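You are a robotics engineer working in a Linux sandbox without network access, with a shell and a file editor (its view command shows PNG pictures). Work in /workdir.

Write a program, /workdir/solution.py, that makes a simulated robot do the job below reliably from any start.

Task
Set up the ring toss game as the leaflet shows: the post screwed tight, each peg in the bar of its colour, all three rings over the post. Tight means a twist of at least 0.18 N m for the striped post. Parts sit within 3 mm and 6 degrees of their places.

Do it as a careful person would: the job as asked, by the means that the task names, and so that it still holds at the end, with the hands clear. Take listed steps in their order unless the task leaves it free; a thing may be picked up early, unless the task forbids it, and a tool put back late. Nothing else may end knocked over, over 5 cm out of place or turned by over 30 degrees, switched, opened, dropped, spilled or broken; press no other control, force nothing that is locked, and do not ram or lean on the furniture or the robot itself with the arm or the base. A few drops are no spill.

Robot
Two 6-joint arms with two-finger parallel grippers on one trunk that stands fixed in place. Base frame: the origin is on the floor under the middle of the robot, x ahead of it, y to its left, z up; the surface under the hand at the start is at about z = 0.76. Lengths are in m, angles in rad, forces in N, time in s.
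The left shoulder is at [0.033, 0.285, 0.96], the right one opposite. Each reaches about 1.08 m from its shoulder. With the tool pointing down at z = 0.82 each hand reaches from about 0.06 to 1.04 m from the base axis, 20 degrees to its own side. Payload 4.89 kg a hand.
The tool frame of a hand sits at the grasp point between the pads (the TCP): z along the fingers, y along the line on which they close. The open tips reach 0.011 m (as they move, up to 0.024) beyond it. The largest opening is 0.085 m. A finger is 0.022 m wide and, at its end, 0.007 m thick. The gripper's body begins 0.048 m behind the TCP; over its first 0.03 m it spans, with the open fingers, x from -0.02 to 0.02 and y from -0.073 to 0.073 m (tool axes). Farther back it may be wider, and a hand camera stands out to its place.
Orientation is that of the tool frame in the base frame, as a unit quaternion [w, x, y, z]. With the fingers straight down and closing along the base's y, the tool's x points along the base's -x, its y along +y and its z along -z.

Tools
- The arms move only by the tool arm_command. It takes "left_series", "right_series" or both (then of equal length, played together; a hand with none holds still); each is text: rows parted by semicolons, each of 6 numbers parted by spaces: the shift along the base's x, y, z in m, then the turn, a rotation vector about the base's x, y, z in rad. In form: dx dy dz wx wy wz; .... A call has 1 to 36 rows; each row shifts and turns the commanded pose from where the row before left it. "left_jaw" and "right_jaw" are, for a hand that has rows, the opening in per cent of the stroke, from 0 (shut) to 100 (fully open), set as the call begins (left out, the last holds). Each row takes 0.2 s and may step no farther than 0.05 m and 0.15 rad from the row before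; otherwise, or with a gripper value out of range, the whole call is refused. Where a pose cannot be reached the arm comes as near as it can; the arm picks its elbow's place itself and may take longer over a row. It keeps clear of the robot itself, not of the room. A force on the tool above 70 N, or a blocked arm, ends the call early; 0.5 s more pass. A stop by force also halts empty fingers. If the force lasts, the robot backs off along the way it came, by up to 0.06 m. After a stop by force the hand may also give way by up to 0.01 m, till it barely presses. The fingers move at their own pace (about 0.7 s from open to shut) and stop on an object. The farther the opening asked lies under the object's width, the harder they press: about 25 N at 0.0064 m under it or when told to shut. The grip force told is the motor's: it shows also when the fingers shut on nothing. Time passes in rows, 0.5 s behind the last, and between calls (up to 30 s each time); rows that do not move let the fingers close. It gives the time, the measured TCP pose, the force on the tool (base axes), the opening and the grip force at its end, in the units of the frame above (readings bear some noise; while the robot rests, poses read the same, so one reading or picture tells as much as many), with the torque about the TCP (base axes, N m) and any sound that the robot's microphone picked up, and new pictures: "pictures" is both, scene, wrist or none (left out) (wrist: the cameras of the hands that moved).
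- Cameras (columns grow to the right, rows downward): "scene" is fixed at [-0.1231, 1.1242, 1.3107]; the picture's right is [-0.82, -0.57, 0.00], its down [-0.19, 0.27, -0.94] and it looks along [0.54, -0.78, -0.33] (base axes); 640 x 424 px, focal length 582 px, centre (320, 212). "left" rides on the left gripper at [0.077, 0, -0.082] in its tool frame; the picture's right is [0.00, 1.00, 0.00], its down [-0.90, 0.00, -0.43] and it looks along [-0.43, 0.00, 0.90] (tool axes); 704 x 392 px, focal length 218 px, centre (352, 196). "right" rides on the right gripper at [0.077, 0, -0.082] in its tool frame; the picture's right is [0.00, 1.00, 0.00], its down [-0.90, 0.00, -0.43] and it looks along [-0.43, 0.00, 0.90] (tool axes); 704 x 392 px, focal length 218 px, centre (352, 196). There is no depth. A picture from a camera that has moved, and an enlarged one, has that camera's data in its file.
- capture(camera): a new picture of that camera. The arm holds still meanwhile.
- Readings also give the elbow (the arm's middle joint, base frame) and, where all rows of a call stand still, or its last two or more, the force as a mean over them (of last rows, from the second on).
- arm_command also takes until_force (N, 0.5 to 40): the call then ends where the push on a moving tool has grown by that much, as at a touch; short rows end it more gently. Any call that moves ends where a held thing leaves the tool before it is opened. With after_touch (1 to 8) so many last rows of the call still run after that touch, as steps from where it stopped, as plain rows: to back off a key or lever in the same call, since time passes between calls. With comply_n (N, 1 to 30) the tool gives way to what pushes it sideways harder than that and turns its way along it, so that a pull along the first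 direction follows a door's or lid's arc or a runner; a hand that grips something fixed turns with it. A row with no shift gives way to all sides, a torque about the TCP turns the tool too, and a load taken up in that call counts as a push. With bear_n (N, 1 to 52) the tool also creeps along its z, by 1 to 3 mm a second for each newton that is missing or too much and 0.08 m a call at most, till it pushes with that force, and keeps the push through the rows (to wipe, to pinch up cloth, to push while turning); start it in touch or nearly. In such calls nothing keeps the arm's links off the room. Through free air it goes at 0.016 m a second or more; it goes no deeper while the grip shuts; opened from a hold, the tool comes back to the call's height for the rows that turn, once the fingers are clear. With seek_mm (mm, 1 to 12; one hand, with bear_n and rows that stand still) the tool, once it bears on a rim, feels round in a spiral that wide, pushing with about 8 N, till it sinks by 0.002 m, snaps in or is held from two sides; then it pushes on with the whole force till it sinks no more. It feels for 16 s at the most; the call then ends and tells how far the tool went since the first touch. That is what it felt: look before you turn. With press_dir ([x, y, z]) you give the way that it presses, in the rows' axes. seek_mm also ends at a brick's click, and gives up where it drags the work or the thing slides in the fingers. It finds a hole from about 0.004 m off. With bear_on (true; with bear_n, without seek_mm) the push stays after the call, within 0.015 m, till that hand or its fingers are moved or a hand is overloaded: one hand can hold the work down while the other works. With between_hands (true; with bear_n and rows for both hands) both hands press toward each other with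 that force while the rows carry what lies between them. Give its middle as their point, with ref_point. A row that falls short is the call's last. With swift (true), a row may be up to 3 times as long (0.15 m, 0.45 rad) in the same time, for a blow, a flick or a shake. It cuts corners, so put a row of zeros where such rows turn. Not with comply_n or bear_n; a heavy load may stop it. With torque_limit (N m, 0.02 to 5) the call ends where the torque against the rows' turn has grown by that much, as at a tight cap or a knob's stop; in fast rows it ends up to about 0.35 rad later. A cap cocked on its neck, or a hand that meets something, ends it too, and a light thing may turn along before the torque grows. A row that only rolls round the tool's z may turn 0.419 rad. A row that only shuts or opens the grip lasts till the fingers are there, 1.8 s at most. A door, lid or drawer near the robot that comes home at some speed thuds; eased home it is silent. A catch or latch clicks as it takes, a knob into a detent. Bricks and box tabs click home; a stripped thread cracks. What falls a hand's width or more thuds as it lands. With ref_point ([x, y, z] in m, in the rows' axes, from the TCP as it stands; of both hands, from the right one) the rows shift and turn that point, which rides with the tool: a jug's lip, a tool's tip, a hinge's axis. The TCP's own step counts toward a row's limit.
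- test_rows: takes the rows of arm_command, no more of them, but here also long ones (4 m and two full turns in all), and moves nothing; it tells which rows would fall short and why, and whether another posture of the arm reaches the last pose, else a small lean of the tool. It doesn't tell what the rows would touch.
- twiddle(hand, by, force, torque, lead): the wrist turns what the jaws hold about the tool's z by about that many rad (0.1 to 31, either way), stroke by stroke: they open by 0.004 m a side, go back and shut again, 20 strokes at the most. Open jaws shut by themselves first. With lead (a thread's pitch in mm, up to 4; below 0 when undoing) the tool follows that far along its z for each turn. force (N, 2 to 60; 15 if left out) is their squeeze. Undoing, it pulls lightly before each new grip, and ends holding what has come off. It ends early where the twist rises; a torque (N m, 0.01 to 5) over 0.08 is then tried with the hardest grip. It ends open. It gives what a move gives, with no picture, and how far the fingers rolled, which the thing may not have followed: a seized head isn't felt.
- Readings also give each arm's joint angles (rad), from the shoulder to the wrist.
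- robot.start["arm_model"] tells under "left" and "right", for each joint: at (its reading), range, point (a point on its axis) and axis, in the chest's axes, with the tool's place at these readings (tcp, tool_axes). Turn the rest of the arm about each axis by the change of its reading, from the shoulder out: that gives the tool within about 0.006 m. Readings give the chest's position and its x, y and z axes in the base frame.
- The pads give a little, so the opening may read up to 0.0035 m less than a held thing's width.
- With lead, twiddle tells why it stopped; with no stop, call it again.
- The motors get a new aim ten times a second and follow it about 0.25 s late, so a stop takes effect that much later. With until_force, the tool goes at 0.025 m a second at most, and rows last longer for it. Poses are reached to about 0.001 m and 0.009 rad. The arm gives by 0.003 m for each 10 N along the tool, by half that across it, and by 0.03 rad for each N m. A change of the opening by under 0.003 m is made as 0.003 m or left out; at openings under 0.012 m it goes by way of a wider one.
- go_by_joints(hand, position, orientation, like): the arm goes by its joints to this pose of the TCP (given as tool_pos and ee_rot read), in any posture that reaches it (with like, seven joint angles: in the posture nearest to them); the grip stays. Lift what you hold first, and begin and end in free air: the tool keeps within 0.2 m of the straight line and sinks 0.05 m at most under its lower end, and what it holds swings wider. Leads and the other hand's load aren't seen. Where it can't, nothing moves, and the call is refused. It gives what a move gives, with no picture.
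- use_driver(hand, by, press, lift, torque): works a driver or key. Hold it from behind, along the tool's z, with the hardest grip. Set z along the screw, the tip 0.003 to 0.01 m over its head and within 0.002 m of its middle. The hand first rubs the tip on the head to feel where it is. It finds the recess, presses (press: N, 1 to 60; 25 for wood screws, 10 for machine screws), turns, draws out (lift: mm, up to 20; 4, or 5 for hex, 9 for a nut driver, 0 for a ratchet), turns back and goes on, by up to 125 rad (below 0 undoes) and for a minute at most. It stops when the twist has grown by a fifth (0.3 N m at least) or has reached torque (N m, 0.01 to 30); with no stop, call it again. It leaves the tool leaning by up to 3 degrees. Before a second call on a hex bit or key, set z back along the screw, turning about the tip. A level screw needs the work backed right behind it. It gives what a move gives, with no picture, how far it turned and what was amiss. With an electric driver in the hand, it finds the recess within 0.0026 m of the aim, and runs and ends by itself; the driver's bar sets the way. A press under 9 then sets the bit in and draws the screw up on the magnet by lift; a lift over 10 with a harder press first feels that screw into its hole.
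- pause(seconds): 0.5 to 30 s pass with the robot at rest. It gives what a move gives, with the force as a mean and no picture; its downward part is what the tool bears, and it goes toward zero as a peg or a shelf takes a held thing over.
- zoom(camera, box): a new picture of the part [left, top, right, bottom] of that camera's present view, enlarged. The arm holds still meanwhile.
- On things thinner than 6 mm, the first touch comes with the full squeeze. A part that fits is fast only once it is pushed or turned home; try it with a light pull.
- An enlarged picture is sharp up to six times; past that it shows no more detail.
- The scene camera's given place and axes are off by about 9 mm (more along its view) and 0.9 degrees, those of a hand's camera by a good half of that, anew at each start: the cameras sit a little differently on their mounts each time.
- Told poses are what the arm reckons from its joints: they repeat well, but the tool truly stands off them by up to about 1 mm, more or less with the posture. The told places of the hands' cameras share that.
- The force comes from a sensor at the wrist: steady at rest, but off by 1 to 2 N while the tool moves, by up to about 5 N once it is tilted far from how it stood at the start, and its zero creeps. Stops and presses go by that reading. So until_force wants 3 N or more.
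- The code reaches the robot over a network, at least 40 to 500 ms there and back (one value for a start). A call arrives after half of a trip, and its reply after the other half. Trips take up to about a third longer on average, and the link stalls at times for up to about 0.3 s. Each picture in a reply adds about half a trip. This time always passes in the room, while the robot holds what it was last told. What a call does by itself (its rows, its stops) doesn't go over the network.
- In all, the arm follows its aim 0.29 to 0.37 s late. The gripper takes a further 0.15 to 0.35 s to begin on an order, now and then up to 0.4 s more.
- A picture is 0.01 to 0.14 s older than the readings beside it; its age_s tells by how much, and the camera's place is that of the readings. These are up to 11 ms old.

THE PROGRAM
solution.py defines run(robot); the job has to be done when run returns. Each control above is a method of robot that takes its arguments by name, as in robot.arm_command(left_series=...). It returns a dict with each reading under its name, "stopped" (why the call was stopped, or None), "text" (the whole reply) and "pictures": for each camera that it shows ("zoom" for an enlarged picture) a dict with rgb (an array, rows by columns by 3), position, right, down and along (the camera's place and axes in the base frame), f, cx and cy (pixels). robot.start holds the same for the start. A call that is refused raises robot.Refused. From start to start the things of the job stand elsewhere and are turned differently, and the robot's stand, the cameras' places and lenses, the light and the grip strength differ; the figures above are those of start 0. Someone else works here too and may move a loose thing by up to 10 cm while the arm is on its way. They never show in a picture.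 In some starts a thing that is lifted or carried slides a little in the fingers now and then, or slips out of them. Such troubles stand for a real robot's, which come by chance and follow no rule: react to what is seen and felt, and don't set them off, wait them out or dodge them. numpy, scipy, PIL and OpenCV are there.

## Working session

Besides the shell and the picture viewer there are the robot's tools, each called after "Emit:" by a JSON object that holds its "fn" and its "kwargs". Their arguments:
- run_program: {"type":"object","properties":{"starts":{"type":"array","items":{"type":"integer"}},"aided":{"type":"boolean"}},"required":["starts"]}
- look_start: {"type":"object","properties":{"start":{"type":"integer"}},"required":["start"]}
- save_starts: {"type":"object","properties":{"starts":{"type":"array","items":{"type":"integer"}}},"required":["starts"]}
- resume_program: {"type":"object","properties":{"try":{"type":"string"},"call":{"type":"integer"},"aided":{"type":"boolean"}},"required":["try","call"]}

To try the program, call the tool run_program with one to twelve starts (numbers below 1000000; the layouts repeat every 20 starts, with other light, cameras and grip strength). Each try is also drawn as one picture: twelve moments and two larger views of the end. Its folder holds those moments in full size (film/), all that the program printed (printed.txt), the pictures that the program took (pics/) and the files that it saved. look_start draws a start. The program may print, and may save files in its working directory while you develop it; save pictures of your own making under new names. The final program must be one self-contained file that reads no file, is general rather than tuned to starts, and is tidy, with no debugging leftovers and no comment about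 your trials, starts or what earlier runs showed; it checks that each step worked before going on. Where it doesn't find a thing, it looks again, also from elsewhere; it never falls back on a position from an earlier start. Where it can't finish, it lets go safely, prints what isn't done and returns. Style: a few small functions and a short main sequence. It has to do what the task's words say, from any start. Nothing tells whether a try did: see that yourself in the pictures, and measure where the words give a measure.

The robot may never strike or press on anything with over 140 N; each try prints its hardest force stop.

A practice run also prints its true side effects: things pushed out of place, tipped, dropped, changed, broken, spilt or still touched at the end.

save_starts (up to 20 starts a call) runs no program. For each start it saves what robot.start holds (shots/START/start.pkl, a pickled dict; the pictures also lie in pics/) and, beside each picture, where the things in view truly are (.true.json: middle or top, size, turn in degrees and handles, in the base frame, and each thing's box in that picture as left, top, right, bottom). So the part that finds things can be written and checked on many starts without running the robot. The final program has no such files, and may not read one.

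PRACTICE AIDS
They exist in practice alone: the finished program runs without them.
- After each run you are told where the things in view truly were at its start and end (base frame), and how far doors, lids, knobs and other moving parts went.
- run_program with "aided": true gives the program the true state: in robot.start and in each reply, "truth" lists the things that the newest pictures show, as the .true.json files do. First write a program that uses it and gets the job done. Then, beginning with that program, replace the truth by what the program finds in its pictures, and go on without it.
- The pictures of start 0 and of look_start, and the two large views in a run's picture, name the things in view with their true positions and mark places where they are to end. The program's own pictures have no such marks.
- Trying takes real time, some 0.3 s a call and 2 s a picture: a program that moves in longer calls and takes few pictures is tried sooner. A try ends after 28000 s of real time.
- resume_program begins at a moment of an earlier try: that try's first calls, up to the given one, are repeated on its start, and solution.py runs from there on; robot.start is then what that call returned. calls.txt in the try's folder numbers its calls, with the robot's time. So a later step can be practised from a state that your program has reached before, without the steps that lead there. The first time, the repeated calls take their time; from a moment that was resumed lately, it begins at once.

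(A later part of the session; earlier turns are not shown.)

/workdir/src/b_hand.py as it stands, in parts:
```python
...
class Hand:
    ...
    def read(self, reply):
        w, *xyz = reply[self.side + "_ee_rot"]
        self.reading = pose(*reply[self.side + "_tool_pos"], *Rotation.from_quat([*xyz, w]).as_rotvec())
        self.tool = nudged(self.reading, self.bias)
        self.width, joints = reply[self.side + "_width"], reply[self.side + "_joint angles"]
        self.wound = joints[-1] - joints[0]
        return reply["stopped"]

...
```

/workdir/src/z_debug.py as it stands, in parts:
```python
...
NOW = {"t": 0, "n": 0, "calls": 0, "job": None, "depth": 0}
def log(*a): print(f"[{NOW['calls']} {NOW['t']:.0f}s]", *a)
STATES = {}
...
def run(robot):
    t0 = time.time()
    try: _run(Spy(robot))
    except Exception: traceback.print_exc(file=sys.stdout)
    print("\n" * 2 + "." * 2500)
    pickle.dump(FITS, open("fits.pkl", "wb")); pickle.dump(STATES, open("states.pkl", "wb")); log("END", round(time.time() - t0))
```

Emit:
{"fn": "run_program", "kwargs": {"starts": [0,7,8,17]}}

```text
start 0: the program ran to its end; ended at 621 s after 228 calls; force stops 0; side effects: toss ring is still touched; picture: runs/012_start0/film.png
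truly, at the start (base frame, m): yellow base bar middle [0.64, 0.038, 0.777], turned 171.0 degrees; red cross bar middle [0.642, 0.409, 0.78], turned -49.0 degrees; red peg middle [0.577, -0.166, 0.818], turned -90.0 degrees; yellow peg middle [0.577, -0.232, 0.818], turned -90.0 degrees; yellow peg middle [0.577, -0.298, 0.818], turned -90.0 degrees; red peg middle [0.577, -0.364, 0.818], turned -90.0 degrees; lifebuoy ring middle [0.708, 0.483, 0.777], turned -91.0 degrees; lifebuoy ring middle [0.726, -0.195, 0.777], turned -155.0 degrees; lifebuoy ring middle [0.699, -0.408, 0.776], turned 112.0 degrees; striped post middle [0.574, 0.341, 0.828], turned -91.0 degrees; peg board middle [0.662, -0.265, 0.774], turned -90.0 degrees; striped menu card middle [0.877, -0.404, 0.799], turned -121.0 degrees; wrapped lifebuoy biscuit middle [0.894, -0.537, 0.831], turned -119.0 degrees; bar board middle [0.642, 0.409, 0.771], turned -91.0 degrees; wrapped lifebuoy biscuit middle [0.895, -0.536, 0.813], turned -122.0 degrees; wrapped whale biscuit middle [0.954, -0.435, 0.831], turned -119.0 degrees
truly, at the end (base frame, m): yellow base bar middle [0.64, 0.038, 0.778], turned 170.0 degrees; red cross bar middle [0.64, 0.038, 0.771], turned -55.0 degrees; red peg middle [0.713, -0.065, 0.811], turned -84.0 degrees; yellow peg middle [0.537, -0.034, 0.812], turned -41.0 degrees; yellow peg middle [0.743, 0.111, 0.812], turned -131.0 degrees; red peg middle [0.567, 0.141, 0.811], turned -86.0 degrees; lifebuoy ring middle [0.708, 0.483, 0.777], turned -91.0 degrees; lifebuoy ring middle [0.585, -0.062, 0.921], turned 71.0 degrees; lifebuoy ring middle [0.699, -0.408, 0.776], turned 112.0 degrees; striped post middle [0.64, 0.038, 0.841], turned -109.0 degrees; peg board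 middle [0.662, -0.265, 0.774], turned -90.0 degrees; bar board middle [0.642, 0.409, 0.771], turned -91.0 degrees; ring toss leaflet middle [0.92, 0.03, 0.893], turned -90.0 degrees; wrapped whale biscuit middle [0.847, 0.597, 0.813], turned -54.0 degrees; side plate middle [0.63, 0.79, 0.77], turned -90.0 degrees; wrapped whale biscuit middle [0.849, 0.598, 0.795], turned -56.0 degrees
.........................................................................................................................................................................................................................................................................................................................................................................................................................................................................................................................................................................................................................................................................................................................................................................................................................................................................................................................................................................................................................................................................................................................................................................................................................................................................................................................................................................................................................................................................................................................................................................................................................................................................................................................................................................................................................................................................................................................................................................................................................................................................................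.......................................................................................................................................................................................................................................................................................................................................................................................................................................................................................
[228 621s] END 515

start 7: the program ran to its end; ended at 711 s after 229 calls; force stops 0; side effects: toss ring is still touched; picture: runs/012_start7/film.png
truly, at the start (base frame, m): yellow base bar middle [0.605, -0.025, 0.777], turned -91.0 degrees; red cross bar middle [0.597, 0.324, 0.78], turned -45.0 degrees; red peg middle [0.519, -0.208, 0.818], turned -91.0 degrees; yellow peg middle [0.518, -0.274, 0.818], turned -91.0 degrees; yellow peg middle [0.516, -0.34, 0.818], turned -91.0 degrees; red peg middle [0.515, -0.406, 0.818], turned -91.0 degrees; lifebuoy ring middle [0.656, 0.403, 0.777], turned -87.0 degrees; lifebuoy ring middle [0.663, -0.299, 0.777], turned 121.0 degrees; lifebuoy ring middle [0.633, -0.438, 0.777], turned -163.0 degrees; striped post middle [0.535, 0.25, 0.828], turned -87.0 degrees; bar board middle [0.597, 0.324, 0.771], turned -87.0 degrees; peg board middle [0.602, -0.309, 0.774], turned -91.0 degrees; striped menu card middle [0.844, 0.356, 0.802], turned -55.0 degrees; ring toss leaflet middle [0.87, -0.02, 0.893], turned -90.0 degrees; wrapped sailboat biscuit middle [0.936, 0.353, 0.831], turned -54.0 degrees; wrapped whale biscuit middle [0.869, 0.451, 0.831], turned -53.0 degrees
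truly, at the end (base frame, m): yellow base bar middle [0.605, -0.024, 0.778], turned -91.0 degrees; red cross bar middle [0.605, -0.024, 0.771], turned 45.0 degrees; red peg middle [0.694, 0.065, 0.811], turned -92.0 degrees; yellow peg middle [0.693, -0.114, 0.812], turned -137.0 degrees; yellow peg middle [0.516, 0.066, 0.812], turned -137.0 degrees; red peg middle [0.516, -0.113, 0.811], turned -91.0 degrees; lifebuoy ring middle [0.656, 0.403, 0.777], turned -87.0 degrees; lifebuoy ring middle [0.543, -0.127, 0.928], turned 55.0 degrees; lifebuoy ring middle [0.633, -0.438, 0.777], turned -163.0 degrees; striped post middle [0.605, -0.024, 0.841], turned -138.0 degrees; peg board middle [0.602, -0.309, 0.774], turned -91.0 degrees; bar board middle [0.597, 0.324, 0.771], turned -87.0 degrees; ring toss leaflet middle [0.87, -0.02, 0.893], turned -90.0 degrees; wrapped whale biscuit middle [0.797, 0.547, 0.813], turned -54.0 degrees; wrapped whale biscuit middle [0.8, 0.547, 0.795], turned -56.0 degrees; side plate middle [0.58, 0.74, 0.77], turned -90.0 degrees
..................................................................................................................................................................................................................................................................................................................................................................................................................................................................................................................................................................................................................................................................................................................................................................................................................................................................................................................................................................................................................................................................................................................................................................................................................................................................................................................................................................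..............................................................................................................................................................................................................................................................................................................................................................................................................................................................................................................................................................................................................................................................................................................................................................................................................................................................................................................................................................................................................................................................................................................................................................................................................
[229 711s] END 546

start 8: the program ran to its end; ended at 502 s after 141 calls; force stops 0; side effects: toss peg is still touched; picture: runs/012_start8/film.png
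truly, at the start (base frame, m): yellow base bar middle [0.749, 0.048, 0.777], turned 12.0 degrees; red cross bar middle [0.752, 0.349, 0.78], turned -52.0 degrees; red peg middle [0.656, -0.189, 0.818], turned -87.0 degrees; yellow peg middle [0.66, -0.255, 0.818], turned -87.0 degrees; yellow peg middle [0.664, -0.321, 0.818], turned -87.0 degrees; red peg middle [0.668, -0.387, 0.818], turned -87.0 degrees; lifebuoy ring middle [0.82, 0.42, 0.777], turned -94.0 degrees; lifebuoy ring middle [0.733, -0.195, 0.777], turned 95.0 degrees; lifebuoy ring middle [0.829, -0.358, 0.777], turned 90.0 degrees; striped post middle [0.682, 0.283, 0.828], turned -94.0 degrees; bar board middle [0.752, 0.349, 0.771], turned -94.0 degrees; peg board middle [0.747, -0.283, 0.774], turned -87.0 degrees; striped menu card middle [0.994, 0.406, 0.802], turned -55.0 degrees; ring toss leaflet middle [1.02, 0.03, 0.893], turned -90.0 degrees; wrapped whale biscuit middle [1.019, 0.501, 0.831], turned -53.0 degrees; wrapped sailboat biscuit middle [1.086, 0.403, 0.831], turned -54.0 degrees
truly, at the end (base frame, m): yellow base bar middle [0.751, 0.047, 0.778], turned 12.0 degrees; red cross bar middle [0.751, 0.047, 0.771], turned -33.0 degrees; red peg middle [0.656, -0.189, 0.818], turned -87.0 degrees; yellow peg middle [0.681, -0.058, 0.812], turned -44.0 degrees; yellow peg middle [0.801, 0.111, 0.909], turned -48.0 degrees; red peg middle [0.668, -0.387, 0.818], turned -87.0 degrees; lifebuoy ring middle [0.82, 0.42, 0.777], turned -94.0 degrees; lifebuoy ring middle [0.733, -0.195, 0.777], turned 95.0 degrees; lifebuoy ring middle [0.829, -0.358, 0.777], turned 90.0 degrees; striped post middle [0.751, 0.047, 0.841], turned -109.0 degrees; ring toss leaflet middle [1.02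, 0.03, 0.893], turned -90.0 degrees; bar board middle [0.752, 0.349, 0.771], turned -94.0 degrees; striped menu card middle [0.994, 0.406, 0.802], turned -55.0 degrees; wrapped lifebuoy biscuit middle [1.153, 0.306, 0.831], turned -54.0 degrees; wrapped whale biscuit middle [0.948, 0.597, 0.813], turned -54.0 degrees; wrapped sailboat biscuit middle [1.086, 0.403, 0.831], turned -54.0 degrees
...................................................................................................................................................................................................................................................................................................................................................................................................................................................................................................................................................................................................................................................................................................................................................................................................................................................................................................................................................................................................................................................................................................................................................................................................................................................................................................................................................................................................................................................................................................................................................................................................................................................................................................................................................................................................................................................................................................................................................................................................................................................................................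.............................................................................................................................................................................................................................................................................................................................................................................................................................................................................................
[141 502s] END 418

start 17: the program ran to its end; ended at 1596 s after 647 calls; force stops 0; side effects: none; picture: runs/012_start17/film.png
truly, at the start (base frame, m): yellow base bar middle [0.67, -0.079, 0.777], turned -174.0 degrees; red cross bar middle [0.636, 0.293, 0.78], turned -48.0 degrees; red peg middle [0.558, -0.293, 0.818], turned -84.0 degrees; yellow peg middle [0.565, -0.358, 0.818], turned -84.0 degrees; yellow peg middle [0.572, -0.424, 0.818], turned -84.0 degrees; red peg middle [0.579, -0.489, 0.818], turned -84.0 degrees; lifebuoy ring middle [0.701, 0.368, 0.777], turned -90.0 degrees; lifebuoy ring middle [0.714, -0.296, 0.777], turned -120.0 degrees; lifebuoy ring middle [0.691, -0.487, 0.777], turned -85.0 degrees; striped post middle [0.57, 0.224, 0.828], turned -90.0 degrees; peg board middle [0.653, -0.382, 0.774], turned -84.0 degrees; striped menu card middle [0.877, -0.504, 0.799], turned -121.0 degrees; side plate middle [0.63, -0.79, 0.77], turned -90.0 degrees; wrapped lifebuoy biscuit middle [0.894, -0.637, 0.831], turned -119.0 degrees; bar board middle [0.636, 0.293, 0.771], turned -90.0 degrees; wrapped lifebuoy biscuit middle [0.895, -0.636, 0.813], turned -122.0 degrees
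truly, at the end (base frame, m): yellow base bar middle [0.669, -0.079, 0.778], turned -174.0 degrees; red cross bar middle [0.668, -0.079, 0.771], turned -39.0 degrees; red peg middle [0.766, -0.158, 0.811], turned -78.0 degrees; yellow peg middle [0.59, -0.177, 0.812], turned -33.0 degrees; yellow peg middle [0.748, 0.019, 0.812], turned -33.0 degrees; red peg middle [0.571, 0.001, 0.811], turned -78.0 degrees; lifebuoy ring middle [0.667, -0.079, 0.825], turned -70.0 degrees; lifebuoy ring middle [0.67, -0.079, 0.791], turned -106.0 degrees; lifebuoy ring middle [0.67, -0.078, 0.808], turned -76.0 degrees; striped post middle [0.669, -0.079, 0.841], turned -107.0 degrees; peg board middle [0.653, -0.382, 0.774], turned -84.0 degrees; ring toss leaflet middle [0.92, -0.07, 0.893], turned -90.0 degrees; side plate middle [0.63, -0.79, 0.77], turned -90.0 degrees; bar board middle [0.636, 0.293, 0.771], turned -90.0 degrees; striped menu card middle [0.877, -0.504, 0.799], turned -121.0 degrees; wrapped lifebuoy biscuit middle [0.894, -0.637, 0.831], turned -119.0 degrees
.............................................................................................................................................................................................................................................................................................................................................................................................................................................................................................................................................................................................................................................................................................................................................................................................................................................................................................................................................................................................................................................................................................................................................................................................................................................................................................................................................................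.................................................................................................................................................................................................................................................................................................................................................................................................................................................................................................................................................................................................................................................................................................................................................................................................................................................................................................................................................................................................................................................................................................................................................................................................................
[647 1596s] END 1069
```

```bash
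cd /workdir; python3 - <<'E'
s=open('src/z_debug.py').read()
s=s.replace('''    print("\\n" * 2 + "." * 2500)\n''','')
s=s.replace('''def log(*a): print(f"[{NOW['calls']} {NOW['t']:.0f}s]", *a)''','''_print = print
def log(*a):
    with open("log.txt", "a") as f: _print(f"[{NOW['calls']} {NOW['t']:.0f}s]", *a, file=f)
def print(*a): log("PRINT", *a); _print(*a)''')
s=s.replace("traceback.print_exc(file=sys.stdout)","print(traceback.format_exc()[-400:])")
open('src/z_debug.py','w').write(s)
E
for s in 0 7 8 17; do echo == $s; grep -n "Trying\|Trouble\|Error" runs/012_start$s/printed.txt | cut -c1-170 | head -20; done; grep -v "^\.\." runs/012_start0/printed.txt | awk '/hang_ring/{f=1} f' | cut -c1-200 | head -30
```

```text
== 0
122:Trying again, as something is in the right hand's way.
125:Trying again, as the right hand does not get where it should.
128:Trying again, as the right hand does not get where it should.
131:Trying again, as the right hand does not get where it should.
134:Trying again, as the right hand does not get where it should.
159:    raise Trouble(f"the {self.side} hand does not get where it should")
160:<run_path>.Trouble: the right hand does not get where it should
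== 7
125:Trying again, as something is in the right hand's way.
128:Trying again, as the right hand does not get where it should.
131:Trying again, as the right hand does not get where it should.
134:Trying again, as the right hand does not get where it should.
137:Trying again, as the right hand does not get where it should.
162:    raise Trouble(f"the {self.side} hand does not get where it should")
163:<run_path>.Trouble: the right hand does not get where it should
== 8
77:Trying again, as the right hand does not get where it should.
80:Trying again, as the right hand does not get where it should.
83:Trying again, as the right hand does not get where it should.
86:Trying again, as the right hand does not get where it should.
89:Trying again, as the right hand does not get where it should.
114:    raise Trouble(f"the {self.side} hand does not get where it should")
115:<run_path>.Trouble: the right hand does not get where it should
== 17
201:Trying again, as the ring does not come to the middle.
229:Trying again, as the ring does not come to the middle.
257:Trying again, as the ring does not come to the middle.
285:Trying again, as the ring does not come to the middle.
313:Trying again, as the ring does not come to the middle.
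353:    raise Trouble("the ring does not come to the middle")
354:<run_path>.Trouble: the ring does not come to the middle
[192 544s] hang_ring ring
[194 549s]    part ring 59 [ 0.7253 -0.1934  0.7777] 0.0 [0.74 0.72]
[194 549s]    best [ 0.6901 -0.2079  0.7967  0.7758  0.1231  0.     -1.4137] 0.0467
[197 557s]    part ring 60 [ 0.7259 -0.1937  0.7764] 0.0 [0.64 0.78]
[199 561s]    part ring 61 [ 0.726  -0.1938  0.7766] 0.0 [0.57 0.63]
[200 563s]     arm_command r {'right_jaw': 0.0} [0.6909, -0.2093, 0.7961] 0.0192 [-0.1, -0.6, 0.4] 25.0  
[201 565s]    best [ 0.6011  0.0375  0.8099  0.777  -0.1361  0.     -1.7392] -0.0054
[204 575s]     arm_command r {'until_force': 5} [0.5961, 0.0365, 0.9477] 0.0192 [-1.2, -0.8, -1.6] 25.1 row 17 (right hand): TOUCH 
Trying again, as something is in the right hand's way.
[204 575s] hang_ring ring
[204 575s]    best [ 0.6011  0.0375  0.8099  0.777  -0.1361  0.     -1.7392] -0.0054
Trying again, as the right hand does not get where it should.
[210 587s] hang_ring ring
[210 587s]    best [ 0.6011  0.0375  0.8099  0.777  -0.1361  0.     -1.7392] -0.0054
Trying again, as the right hand does not get where it should.
[216 599s] hang_ring ring
[216 599s]    best [ 0.6011  0.0375  0.8099  0.777  -0.1361  0.     -1.7392] -0.0054
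Trying again, as the right hand does not get where it should.
[220 607s] hang_ring ring
[220 607s]    best [ 0.6011  0.0375  0.8099  0.777  -0.1361  0.     -1.7392] -0.0054
Trying again, as the right hand does not get where it should.
[224 615s] hang_ring ring
[224 615s]    best [ 0.6011  0.0375  0.8099  0.777  -0.1361  0.     -1.7392] -0.0054
Traceback (most recent call last):
  File "solution.py", line 986, in run
    try: _run(Spy(robot))
         ~~~~^^^^^^^^^^^^
  File "solution.py", line 892, in run
    job.attempt(step, part)
    ~~~~~~~~~~~^^^^^^^^^^^^
```

```bash
cd /workdir; ls; wc -l src/*; cat src/a_vis.py
```

```text
dev
pics
runs
shots
solution.py
src
start0
  350 src/a_vis.py
  174 src/b_hand.py
  377 src/c_job.py
   90 src/z_debug.py
  991 total
"""Sets up the ring toss game: the red bar, the post, the four pegs and the three rings.

Each part is found by its paints in the hand cameras' pictures and measured by fitting a model to its edges.
"""
import cv2
import numpy as np
from scipy.linalg import block_diag
from scipy.spatial.transform import Rotation

# ---------------------------------------------------------------- poses (4 x 4 matrices)


def pose(x=0.0, y=0.0, z=0.0, rx=0.0, ry=0.0, rz=0.0):
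    """The pose with this shift and this rotation vector."""
    T = np.eye(4)
    T[:3, :3] = Rotation.from_rotvec([rx, ry, rz]).as_matrix()
    T[:3, 3] = x, y, z
    return T


inv, norm = np.linalg.inv, np.linalg.norm
DOWN = pose(ry=np.pi)


def unit(v):
    return v / (norm(v, axis=-1, keepdims=True) + 1e-12)


def apply(T, points):
    return np.asarray(points) @ T[:3, :3].T + T[:3, 3]


def nudged(T, step):
    """T shifted, and turned about its own origin, by a step given in base axes."""
    new = pose(0, 0, 0, *step[3:]) @ T
    new[:3, 3] = T[:3, 3] + step[:3]
    return new


def between(A, B):
    """The step that takes pose A to pose B."""
    return np.r_[B[:3, 3] - A[:3, 3], Rotation.from_matrix(B[:3, :3] @ A[:3, :3].T).as_rotvec()]


def distance(A, B):
    return norm(A[:3, 3] - B[:3, 3])


def raised(T, height):
    return pose(z=height) @ T


def heading(T):
    return np.arctan2(T[1, 0], T[0, 0])


def tilt(T):
    return np.arccos(np.clip(T[2, 2], -1, 1))


def level(T, yaw):
    """The upright pose at T's place with this heading."""
    return pose(*T[:3, 3], rz=yaw)


def turns(count, whole=2 * np.pi):
    return [pose(rz=whole * k / count) for k in range(count)]


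# ---------------------------------------------------------------- shapes of the parts and of the gripper

RED, YELLOW, WHITE, DARK, WOOD, PLAIN, BEHIND = range(7)
TABLE, BOARD, RACK = 0.76, 0.769, 0.789
BAR_HEIGHT, HOLE_AT, STUD, TENON = 0.022, 0.126, 0.013, 0.016
POST_HEIGHT, RING_RADIUS, RING_WALL, RING_HEIGHT = 0.119, 0.037, 0.0184, 0.017


class Shape:
    """A kind of part: a painted mesh, made of closed sheets of four-sided faces.

    stands and lies are its poses as laid out and when fallen over, count is how many there are, grip its width in
    the fingers, and play how much wider they open for it.
    """

    def __init__(self, name, sheets, stands, lies=(), count=1, grip=0.036, play=0.024):
        self.name, self.stands, self.lies = name, list(stands), list(lies)
        self.count, self.grip, self.play = count, grip, play
        quads, paints, ends, sides = [], [], [], []
        for grid, paint in sheets:
            rolled = np.roll(grid, -1, axis=1)
            face = sum(map(len, quads)) + np.arange(paint.size).reshape(paint.shape)
            quads.append(np.stack([grid[:-1], rolled[:-1], rolled[1:], grid[1:]], 2).reshape(-1, 4, 3))
            paints.append(paint.ravel())
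            ends += [np.stack([grid[:-1], grid[1:]], 2), np.stack([grid[1:-1], rolled[1:-1]], 2)]
            sides += [np.stack([face, np.roll(face, 1, axis=1)], 2), np.stack([face[:-1], face[1:]], 2)]
        self.quads, self.paint = np.concatenate(quads), np.concatenate(paints)
        self.ends = np.concatenate([e.reshape(-1, 2, 3) for e in ends])
        self.sides = np.concatenate([s.reshape(-1, 2) for s in sides])
        self.centre = self.quads.mean(1)
        self.normal = unit(np.cross(self.quads[:, 2] - self.quads[:, 0], self.quads[:, 3] - self.quads[:, 1]))
        corners = self.quads.reshape(-1, 3)
        self.points = corners[np.unique(np.rint(corners / 0.005), axis=0, return_index=True)[1]]
        self.middle = (corners.min(0) + corners.max(0)) / 2


def lathe(profile, x=0.0, around=32, fine=0.004):
    """A sheet turned about z from (radius, height, paint up to the next point)."""
    rows, paints = [profile[0][:2]], []
    for (r0, z0, paint), (r1, z1, _) in zip(profile, profile[1:]):
        count = int(np.hypot(r1 - r0, z1 - z0) / fine) + 1
        rows += list(np.linspace([r0, z0], [r1, z1], count + 1)[1:])
        paints += [paint] * count
    r, z = np.array(rows).T[:, :, None]
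    angle = np.arange(around) * 2 * np.pi / around
    grid = np.stack([x + r * np.cos(angle), r * np.sin(angle), z + 0 * angle], 2)
    return grid, np.repeat(np.array(paints)[:, None], around, 1)


def bar_sheets(paint, stripe, notch, holes=()):
    """A bar along x with its top at z = 0; notch gives its foot and top in the middle."""
    cuts = np.r_[0.006, 0.0184, np.linspace(0.0185, 0.069, 8), 0.075, 0.083, np.linspace(0.089, 0.15, 10)]
    across, grid = np.linspace(0.018, -0.018, 6), []
    for x in np.r_[-cuts[::-1], cuts]:
        foot, top = notch if abs(x) < 0.01845 else (-BAR_HEIGHT, 0.0)
        grid.append([(x, y, top) for y in across] + [(x, y, foot) for y in across[::-1]])
    grid = np.array([[(-0.15, 0, -0.011)] * 12] + grid + [[(0.15, 0, -0.011)] * 12])
    middle = np.abs(grid[:-1, 0, 0] + grid[1:, 0, 0]) / 2
    paints = np.full((len(middle), 12), paint)
    paints[np.abs(np.abs(middle - 0.079) - 0.007) < 0.001, :5] = stripe
    holes = [(-HOLE_AT, 0.0063), (HOLE_AT, 0.0063), *holes]
    return [(grid, paints)] + [lathe([(r + 0.002, 1e-4, paint), (r, 1e-4, DARK), (0, 1e-4, DARK)], x, 20, 1)
                               for x, r in holes]


def lying(radius):
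    """The ways a round part lies on its side."""
    return [pose(z=TABLE + 0.004 + radius) @ turn @ pose(ry=np.pi / 2) for turn in turns(48)]


def peg_shape(name, paint):
    """A peg with its shoulder at z = 0."""
    shaft = [(0, -TENON, WOOD), (0.0058, -TENON, WOOD), (0.0058, 0, PLAIN), (0.01, 0, paint), (0.01, 0.055, PLAIN)]
    head = [(0.012 * np.sin(a), 0.064 - 0.012 * np.cos(a), WHITE) for a in np.linspace(0.9, np.pi, 10)]
    return Shape(name, [lathe(shaft + head)], [pose(z=RACK)], lying(0.01), count=2, grip=0.02)


def post_shape():
    """The post with its foot at z = 0."""
    bands = [(0.0145, 0.02 * k, RED if k % 2 else WHITE) for k in range(6)]
    top = [(0.0145, 0.108, RED), (0.009, 0.1175, RED), (0, POST_HEIGHT, RED)]
    return Shape("post", [lathe([(0, 0, PLAIN)] + bands + top)], [pose(z=BOARD)], lying(0.0145), grip=0.029)


def ring_shape():
    """A ring about z with its middle at z = 0; its wall is a rounded square."""
    angle = np.linspace(-np.pi / 2, 1.5 * np.pi, 25)
    wall = np.stack([np.cos(angle), np.sin(angle)], 1)
    wall *= np.sum(np.abs(wall) ** 3.5, 1, keepdims=True) ** (-1 / 3.5) * [RING_WALL / 2, RING_HEIGHT / 2]
    grid, paint = lathe([(RING_RADIUS + r, z, WHITE) for r, z in wall], around=48)
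    paint[:, np.arange(48) % 12 < 4] = RED
    stands = [pose(z=BOARD + RING_HEIGHT / 2) @ turn for turn in turns(9, np.pi / 2)]
    return Shape("ring", [(grid, paint)], stands, count=3, grip=0.02, play=0.014)


ACROSS = pose(rz=np.pi / 2)
YELLOW_SHEETS = bar_sheets(YELLOW, DARK, (-BAR_HEIGHT, -0.011))
RED_SHEETS = bar_sheets(RED, WHITE, (-0.011, 0.0), [(0.0, 0.0046)])
YELLOW_BAR = Shape("yellow bar", YELLOW_SHEETS, [pose(z=TABLE + BAR_HEIGHT) @ turn for turn in turns(45, np.pi)])
RED_BAR = Shape("red bar", RED_SHEETS, [pose(z=BOARD + BAR_HEIGHT) @ turn for turn in turns(45, np.pi)])
CROSS = Shape("cross", YELLOW_SHEETS + [(apply(ACROSS, grid), paint) for grid, paint in RED_SHEETS],
              YELLOW_BAR.stands)
YELLOW_PEG, RED_PEG = peg_shape("yellow peg", YELLOW), peg_shape("red peg", RED)
POST, RING = post_shape(), ring_shape()


def gripper_boxes(opening):
    """The low and high corners of boxes round the fingers, the linkage, the camera and the wrist, in tool axes."""
    o = opening / 2
    finger = np.array([[(-0.011, o, -0.014), (0.011, o + 0.007, 0.024)],
                       [(-0.011, o, -0.02), (0.011, o + 0.015, 0.017)],
                       [(-0.016, o, -0.04), (0.016, o + 0.035, -0.017)],
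                       [(-0.02, o, -0.055), (0.02, min(o + 0.045, 0.073), -0.04)]])
    body = [[(-0.02, -0.07, -0.105), (0.02, 0.07, -0.055)], [(-0.056, -0.015, -0.125), (0, 0.015, -0.087)],
            [(0, -0.015, -0.13), (0.1, 0.015, -0.085)], [(-0.04, -0.04, -0.3), (0.04, 0.04, -0.105)]]
    return np.concatenate([finger, np.sort(finger * [1, -1, 1], 1), body])


# ---------------------------------------------------------------- seeing


def ramp(value, low, high):
    return np.clip((value - low) / (high - low), 0, 1)


def camera_pose(picture):
    T = np.eye(4)
    T[:3] = np.array([picture[key] for key in ("right", "down", "along", "position")]).T
    return T


class View:
    """A hand camera's picture with its pose and, for each paint, how much each pixel looks like it."""

    def __init__(self, picture, mount, tool, opening):
        self.told, self.tool, self.boxes = camera_pose(picture), tool, gripper_boxes(opening)[:8]
        self.camera = self.told @ mount
        self.f, self.middle = picture["f"], np.array([picture["cx"], picture["cy"]]) - 0.5
        self.rgb = cv2.GaussianBlur(picture["rgb"].astype(np.float32), (0, 0), 0.7)
        self.last = np.array(self.rgb.shape[1::-1]) - 1
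        r, g, b = self.rgb.transpose(2, 0, 1) + 4
        most, least = np.maximum(np.maximum(r, g), b), np.minimum(np.minimum(r, g), b)
        self.paints = np.stack([
            ramp((r - g) / most, 0.2, 0.35) * ramp((g - b) / (most - least + 1), 0.4, 0.28),
            ramp((g - b) / most, 0.36, 0.5),
            ramp(least / most, 0.55, 0.72) * ramp(most, 60, 100),
            ramp(most / cv2.dilate(most, np.ones((11, 11))), 0.85, 0.65),
            ramp((r - b) / most, 0.1, 0.25) * ramp((r - g) / most, 0.5, 0.4),
            0 * r, 0 * r], 2)

    def project(self, points, camera=None):
        """Pixels and depths of points in the base frame."""
        local = apply(inv(self.camera if camera is None else camera), points)
        depth = np.maximum(local[..., 2], 1e-3)
        return self.f * local[..., :2] / depth[..., None] + self.middle, depth

    def holds(self, pixels, border=0):
        return np.all((pixels >= border) & (pixels <= self.last - border), axis=-1)

    def hides(self, points):
        """Which of the points lie behind the gripper."""
        eye = apply(inv(self.tool), self.camera[:3, 3])
        rays = apply(inv(self.tool), points) - eye + 1e-9
        cuts = np.sort((self.boxes - eye) / rays[:, None, None], 2)
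        enter, leave = cuts[:, :, 0].max(2), cuts[:, :, 1].min(2)
        return np.any((enter < leave) & (enter < 0.97) & (leave > 0), 1)

    def likeness(self, pixels, paint):
        col, row = np.clip(np.rint(pixels), 0, self.last).astype(int).T
        return self.paints[row.T, col.T, paint]


def outline(shape, T, view):
    """The unhidden edges of a shape: points on it, their pixels, normals there, paints on both sides, depths."""
    front = np.sum(shape.normal * (apply(inv(T), view.camera[:3, 3]) - shape.centre), 1) > 0
    corners, depths = view.project(apply(T, shape.quads))
    nearest = np.full(view.rgb.shape[:2], 9.0, np.float32)
    drawn = np.flatnonzero(front & view.holds(corners, -200).all(1))
    depth, polygons = depths.mean(1), np.rint(np.clip(corners, -999, 9999)).astype(np.int32)
    for face in drawn[np.argsort(-depth[drawn])]:
        cv2.fillConvexPoly(nearest, polygons[face], float(depth[face]))
    paints = np.where(front, shape.paint, BEHIND)[shape.sides]
    inner = np.take_along_axis(shape.sides, paints.argmin(1)[:, None], 1)[:, 0]
    paints.sort(1)
    keep = (paints[:, 0] != paints[:, 1]) & (paints != PLAIN).all(1)
    ends, inner, paints = shape.ends[keep], inner[keep], paints[keep]
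    points = ends.mean(1)
    tips, _ = view.project(apply(T, ends))
    pixels, depth = view.project(apply(T, points))
    normals = unit(tips[:, 1] - tips[:, 0]) @ [[0, 1], [-1, 0]]
    normals *= np.sign(np.sum(normals * (pixels - corners[inner].mean(1)), 1))[:, None]
    keep = view.holds(pixels, 3) & (norm(tips[:, 1] - tips[:, 0], axis=1) > 0.3) & ~view.hides(apply(T, points))
    col, row = np.rint(pixels[keep]).astype(int).T
    keep[keep] = nearest[row, col] > depth[keep] - 0.007
    return points[keep], pixels[keep], normals[keep], paints[keep], depth[keep]


def find_edges(shape, T, view, reach):
    """Where the picture shows each edge of the outline, up to reach (m) off. Also gives the number looked for."""
    points, pixels, normals, paints, depth = outline(shape, T, view)
    if not len(points):
        return points, pixels, normals, 0
    span = int(np.clip(reach * view.f / np.median(depth), 2, 60))
    steps = np.arange(-2 * span - 4, 2 * span + 5) / 2
    line = pixels[:, None] + steps[:, None] * normals[:, None]
    colour = cv2.remap(view.rgb, line.astype(np.float32), None, cv2.INTER_LINEAR, borderMode=cv2.BORDER_REPLICATE)
    slope = norm(colour[:, 5:-3] - colour[:, 3:-5], axis=2)
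    inside = view.likeness(line, paints[:, :1])
    outside = np.where(paints[:, 1:] == BEHIND, 1 - 0.8 * inside, view.likeness(line, paints[:, 1:]))
    peak = np.zeros(slope.shape, bool)
    peak[:, 1:-1] = (slope[:, 1:-1] >= slope[:, :-2]) & (slope[:, 1:-1] > slope[:, 2:])
    merit = peak * np.minimum(slope, 25) * inside[:, :-8] * outside[:, 8:] * (1 - 0.3 * np.abs(steps[4:-4]) / span)
    found = np.flatnonzero(merit.max(1) > 3)
    best = merit.argmax(1)[found]
    before, at, after = (slope[found, best + k] for k in (-1, 0, 1))
    offset = steps[best + 4] + 0.25 * (after - before) / (2 * at - before - after)
    return points[found], pixels[found] + offset[:, None] * normals[found], normals[found], len(points)


def fit(shape, guess, views, slack, reach=0.005, axes=np.eye(4)):
    """Fits a shape's pose to the edges in the views. Gives the pose and the share of its edges that agree.

    slack tells how far off the guess may be along and about the given axes. With six more numbers for the
    camera's mount, the views' cameras are corrected too.
    """
    spread = block_diag(axes[:3, :3], axes[:3, :3], np.eye(len(slack) - 6)) * slack
    x = np.zeros(len(slack))

    def state(x):
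        step = spread @ x
        return nudged(guess, step[:6]), [v.told @ pose(*step[6:]) if len(x) > 6 else v.camera for v in views]

    def misses(x):
        T, cameras = state(x)
        return np.concatenate([np.sum((view.project(apply(T, points), camera)[0] - pixels) * normals, 1)
                               for view, camera, (points, pixels, normals, _) in zip(views, cameras, edges)])

    T = guess
    for share in (1, 1, 0.6, 0.35, 0.2):
        edges = [find_edges(shape, T, view, max(share * reach, 0.0008)) for view in views]
        if sum(len(e[0]) for e in edges) < 12:
            return guess, 0.0
        for _ in range(4):
            miss = misses(x)
            weight = 0.3 / (1 + (miss / max(0.5, 1.5 * np.median(np.abs(miss)))) ** 2)
            slopes = np.stack([misses(x + 1e-3 * e) - miss for e in np.eye(len(x))], 1) * 1e3
            x -= np.linalg.solve(slopes.T * weight @ slopes + np.eye(len(x)), slopes.T * weight @ miss + x)
        T, cameras = state(x)
        for view, camera in zip(views, cameras):
            view.camera = camera
    allowed = np.repeat([0.8 + 0.0004 * v.f / distance(v.camera, T) for v in views], [len(e[0]) for e in edges])
    return T, np.sum(np.abs(misses(x)) < allowed) / (sum(e[3] for e in edges) + 5)


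def paint_match(shape, faces, lie, places, view):
    """For a shape in this lie at each of the places, the share of these faces that show their paint."""
    points = places[:, None] + apply(lie, shape.centre[faces])
    pixels, _ = view.project(points)
    seen = np.sum(unit(view.camera[:3, 3] - points) * (shape.normal[faces] @ lie[:3, :3].T), 2) > 0.1
    return np.sum(view.likeness(pixels, shape.paint[faces]) * view.holds(pixels) * seen, 1) / (seen.sum(1) + 0.5)


def candidates(shape, view, lies, low, high, count):
    """The poses, in the given lies anywhere between low and high (x, y), whose paints match best."""
    grid = np.stack(np.meshgrid(*(np.arange(a, b, 0.003) for a, b in zip(low, high)), [0.0]), -1).reshape(-1, 3)
    paints, found = sorted(set(shape.paint) - {WOOD, PLAIN}), []
    for lie in lies:
        facing = shape.normal @ lie[:3, :3].T @ unit(view.camera[:3, 3] - lie[:3, 3] - grid.mean(0))
        picks = [np.random.default_rng(0).choice(np.flatnonzero((shape.paint == paint) & (facing > -0.3)), 40)
                 for paint in paints]
        pixels, _ = view.project(grid + apply(lie, shape.centre[max(picks[0], key=lambda face: facing[face])]))
        places, score = grid[view.holds(pixels) & (view.likeness(pixels, paints[0]) > 0.2)], 1.0
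        for faces in picks:
            match = paint_match(shape, faces, lie, places, view)
            places, score = places[match > 0.25], (score * match)[match > 0.25]
        found += [(score[k], places[k], lie) for k in np.argsort(-score)[:200]]
    best = []
    for _, place, lie in sorted(found, key=lambda f: -f[0]):
        if len(best) < count and all(norm(place - other) > 0.015 for other, _ in best):
            best.append((place, lie))
    return [pose(*place) @ lie for place, lie in best]
```

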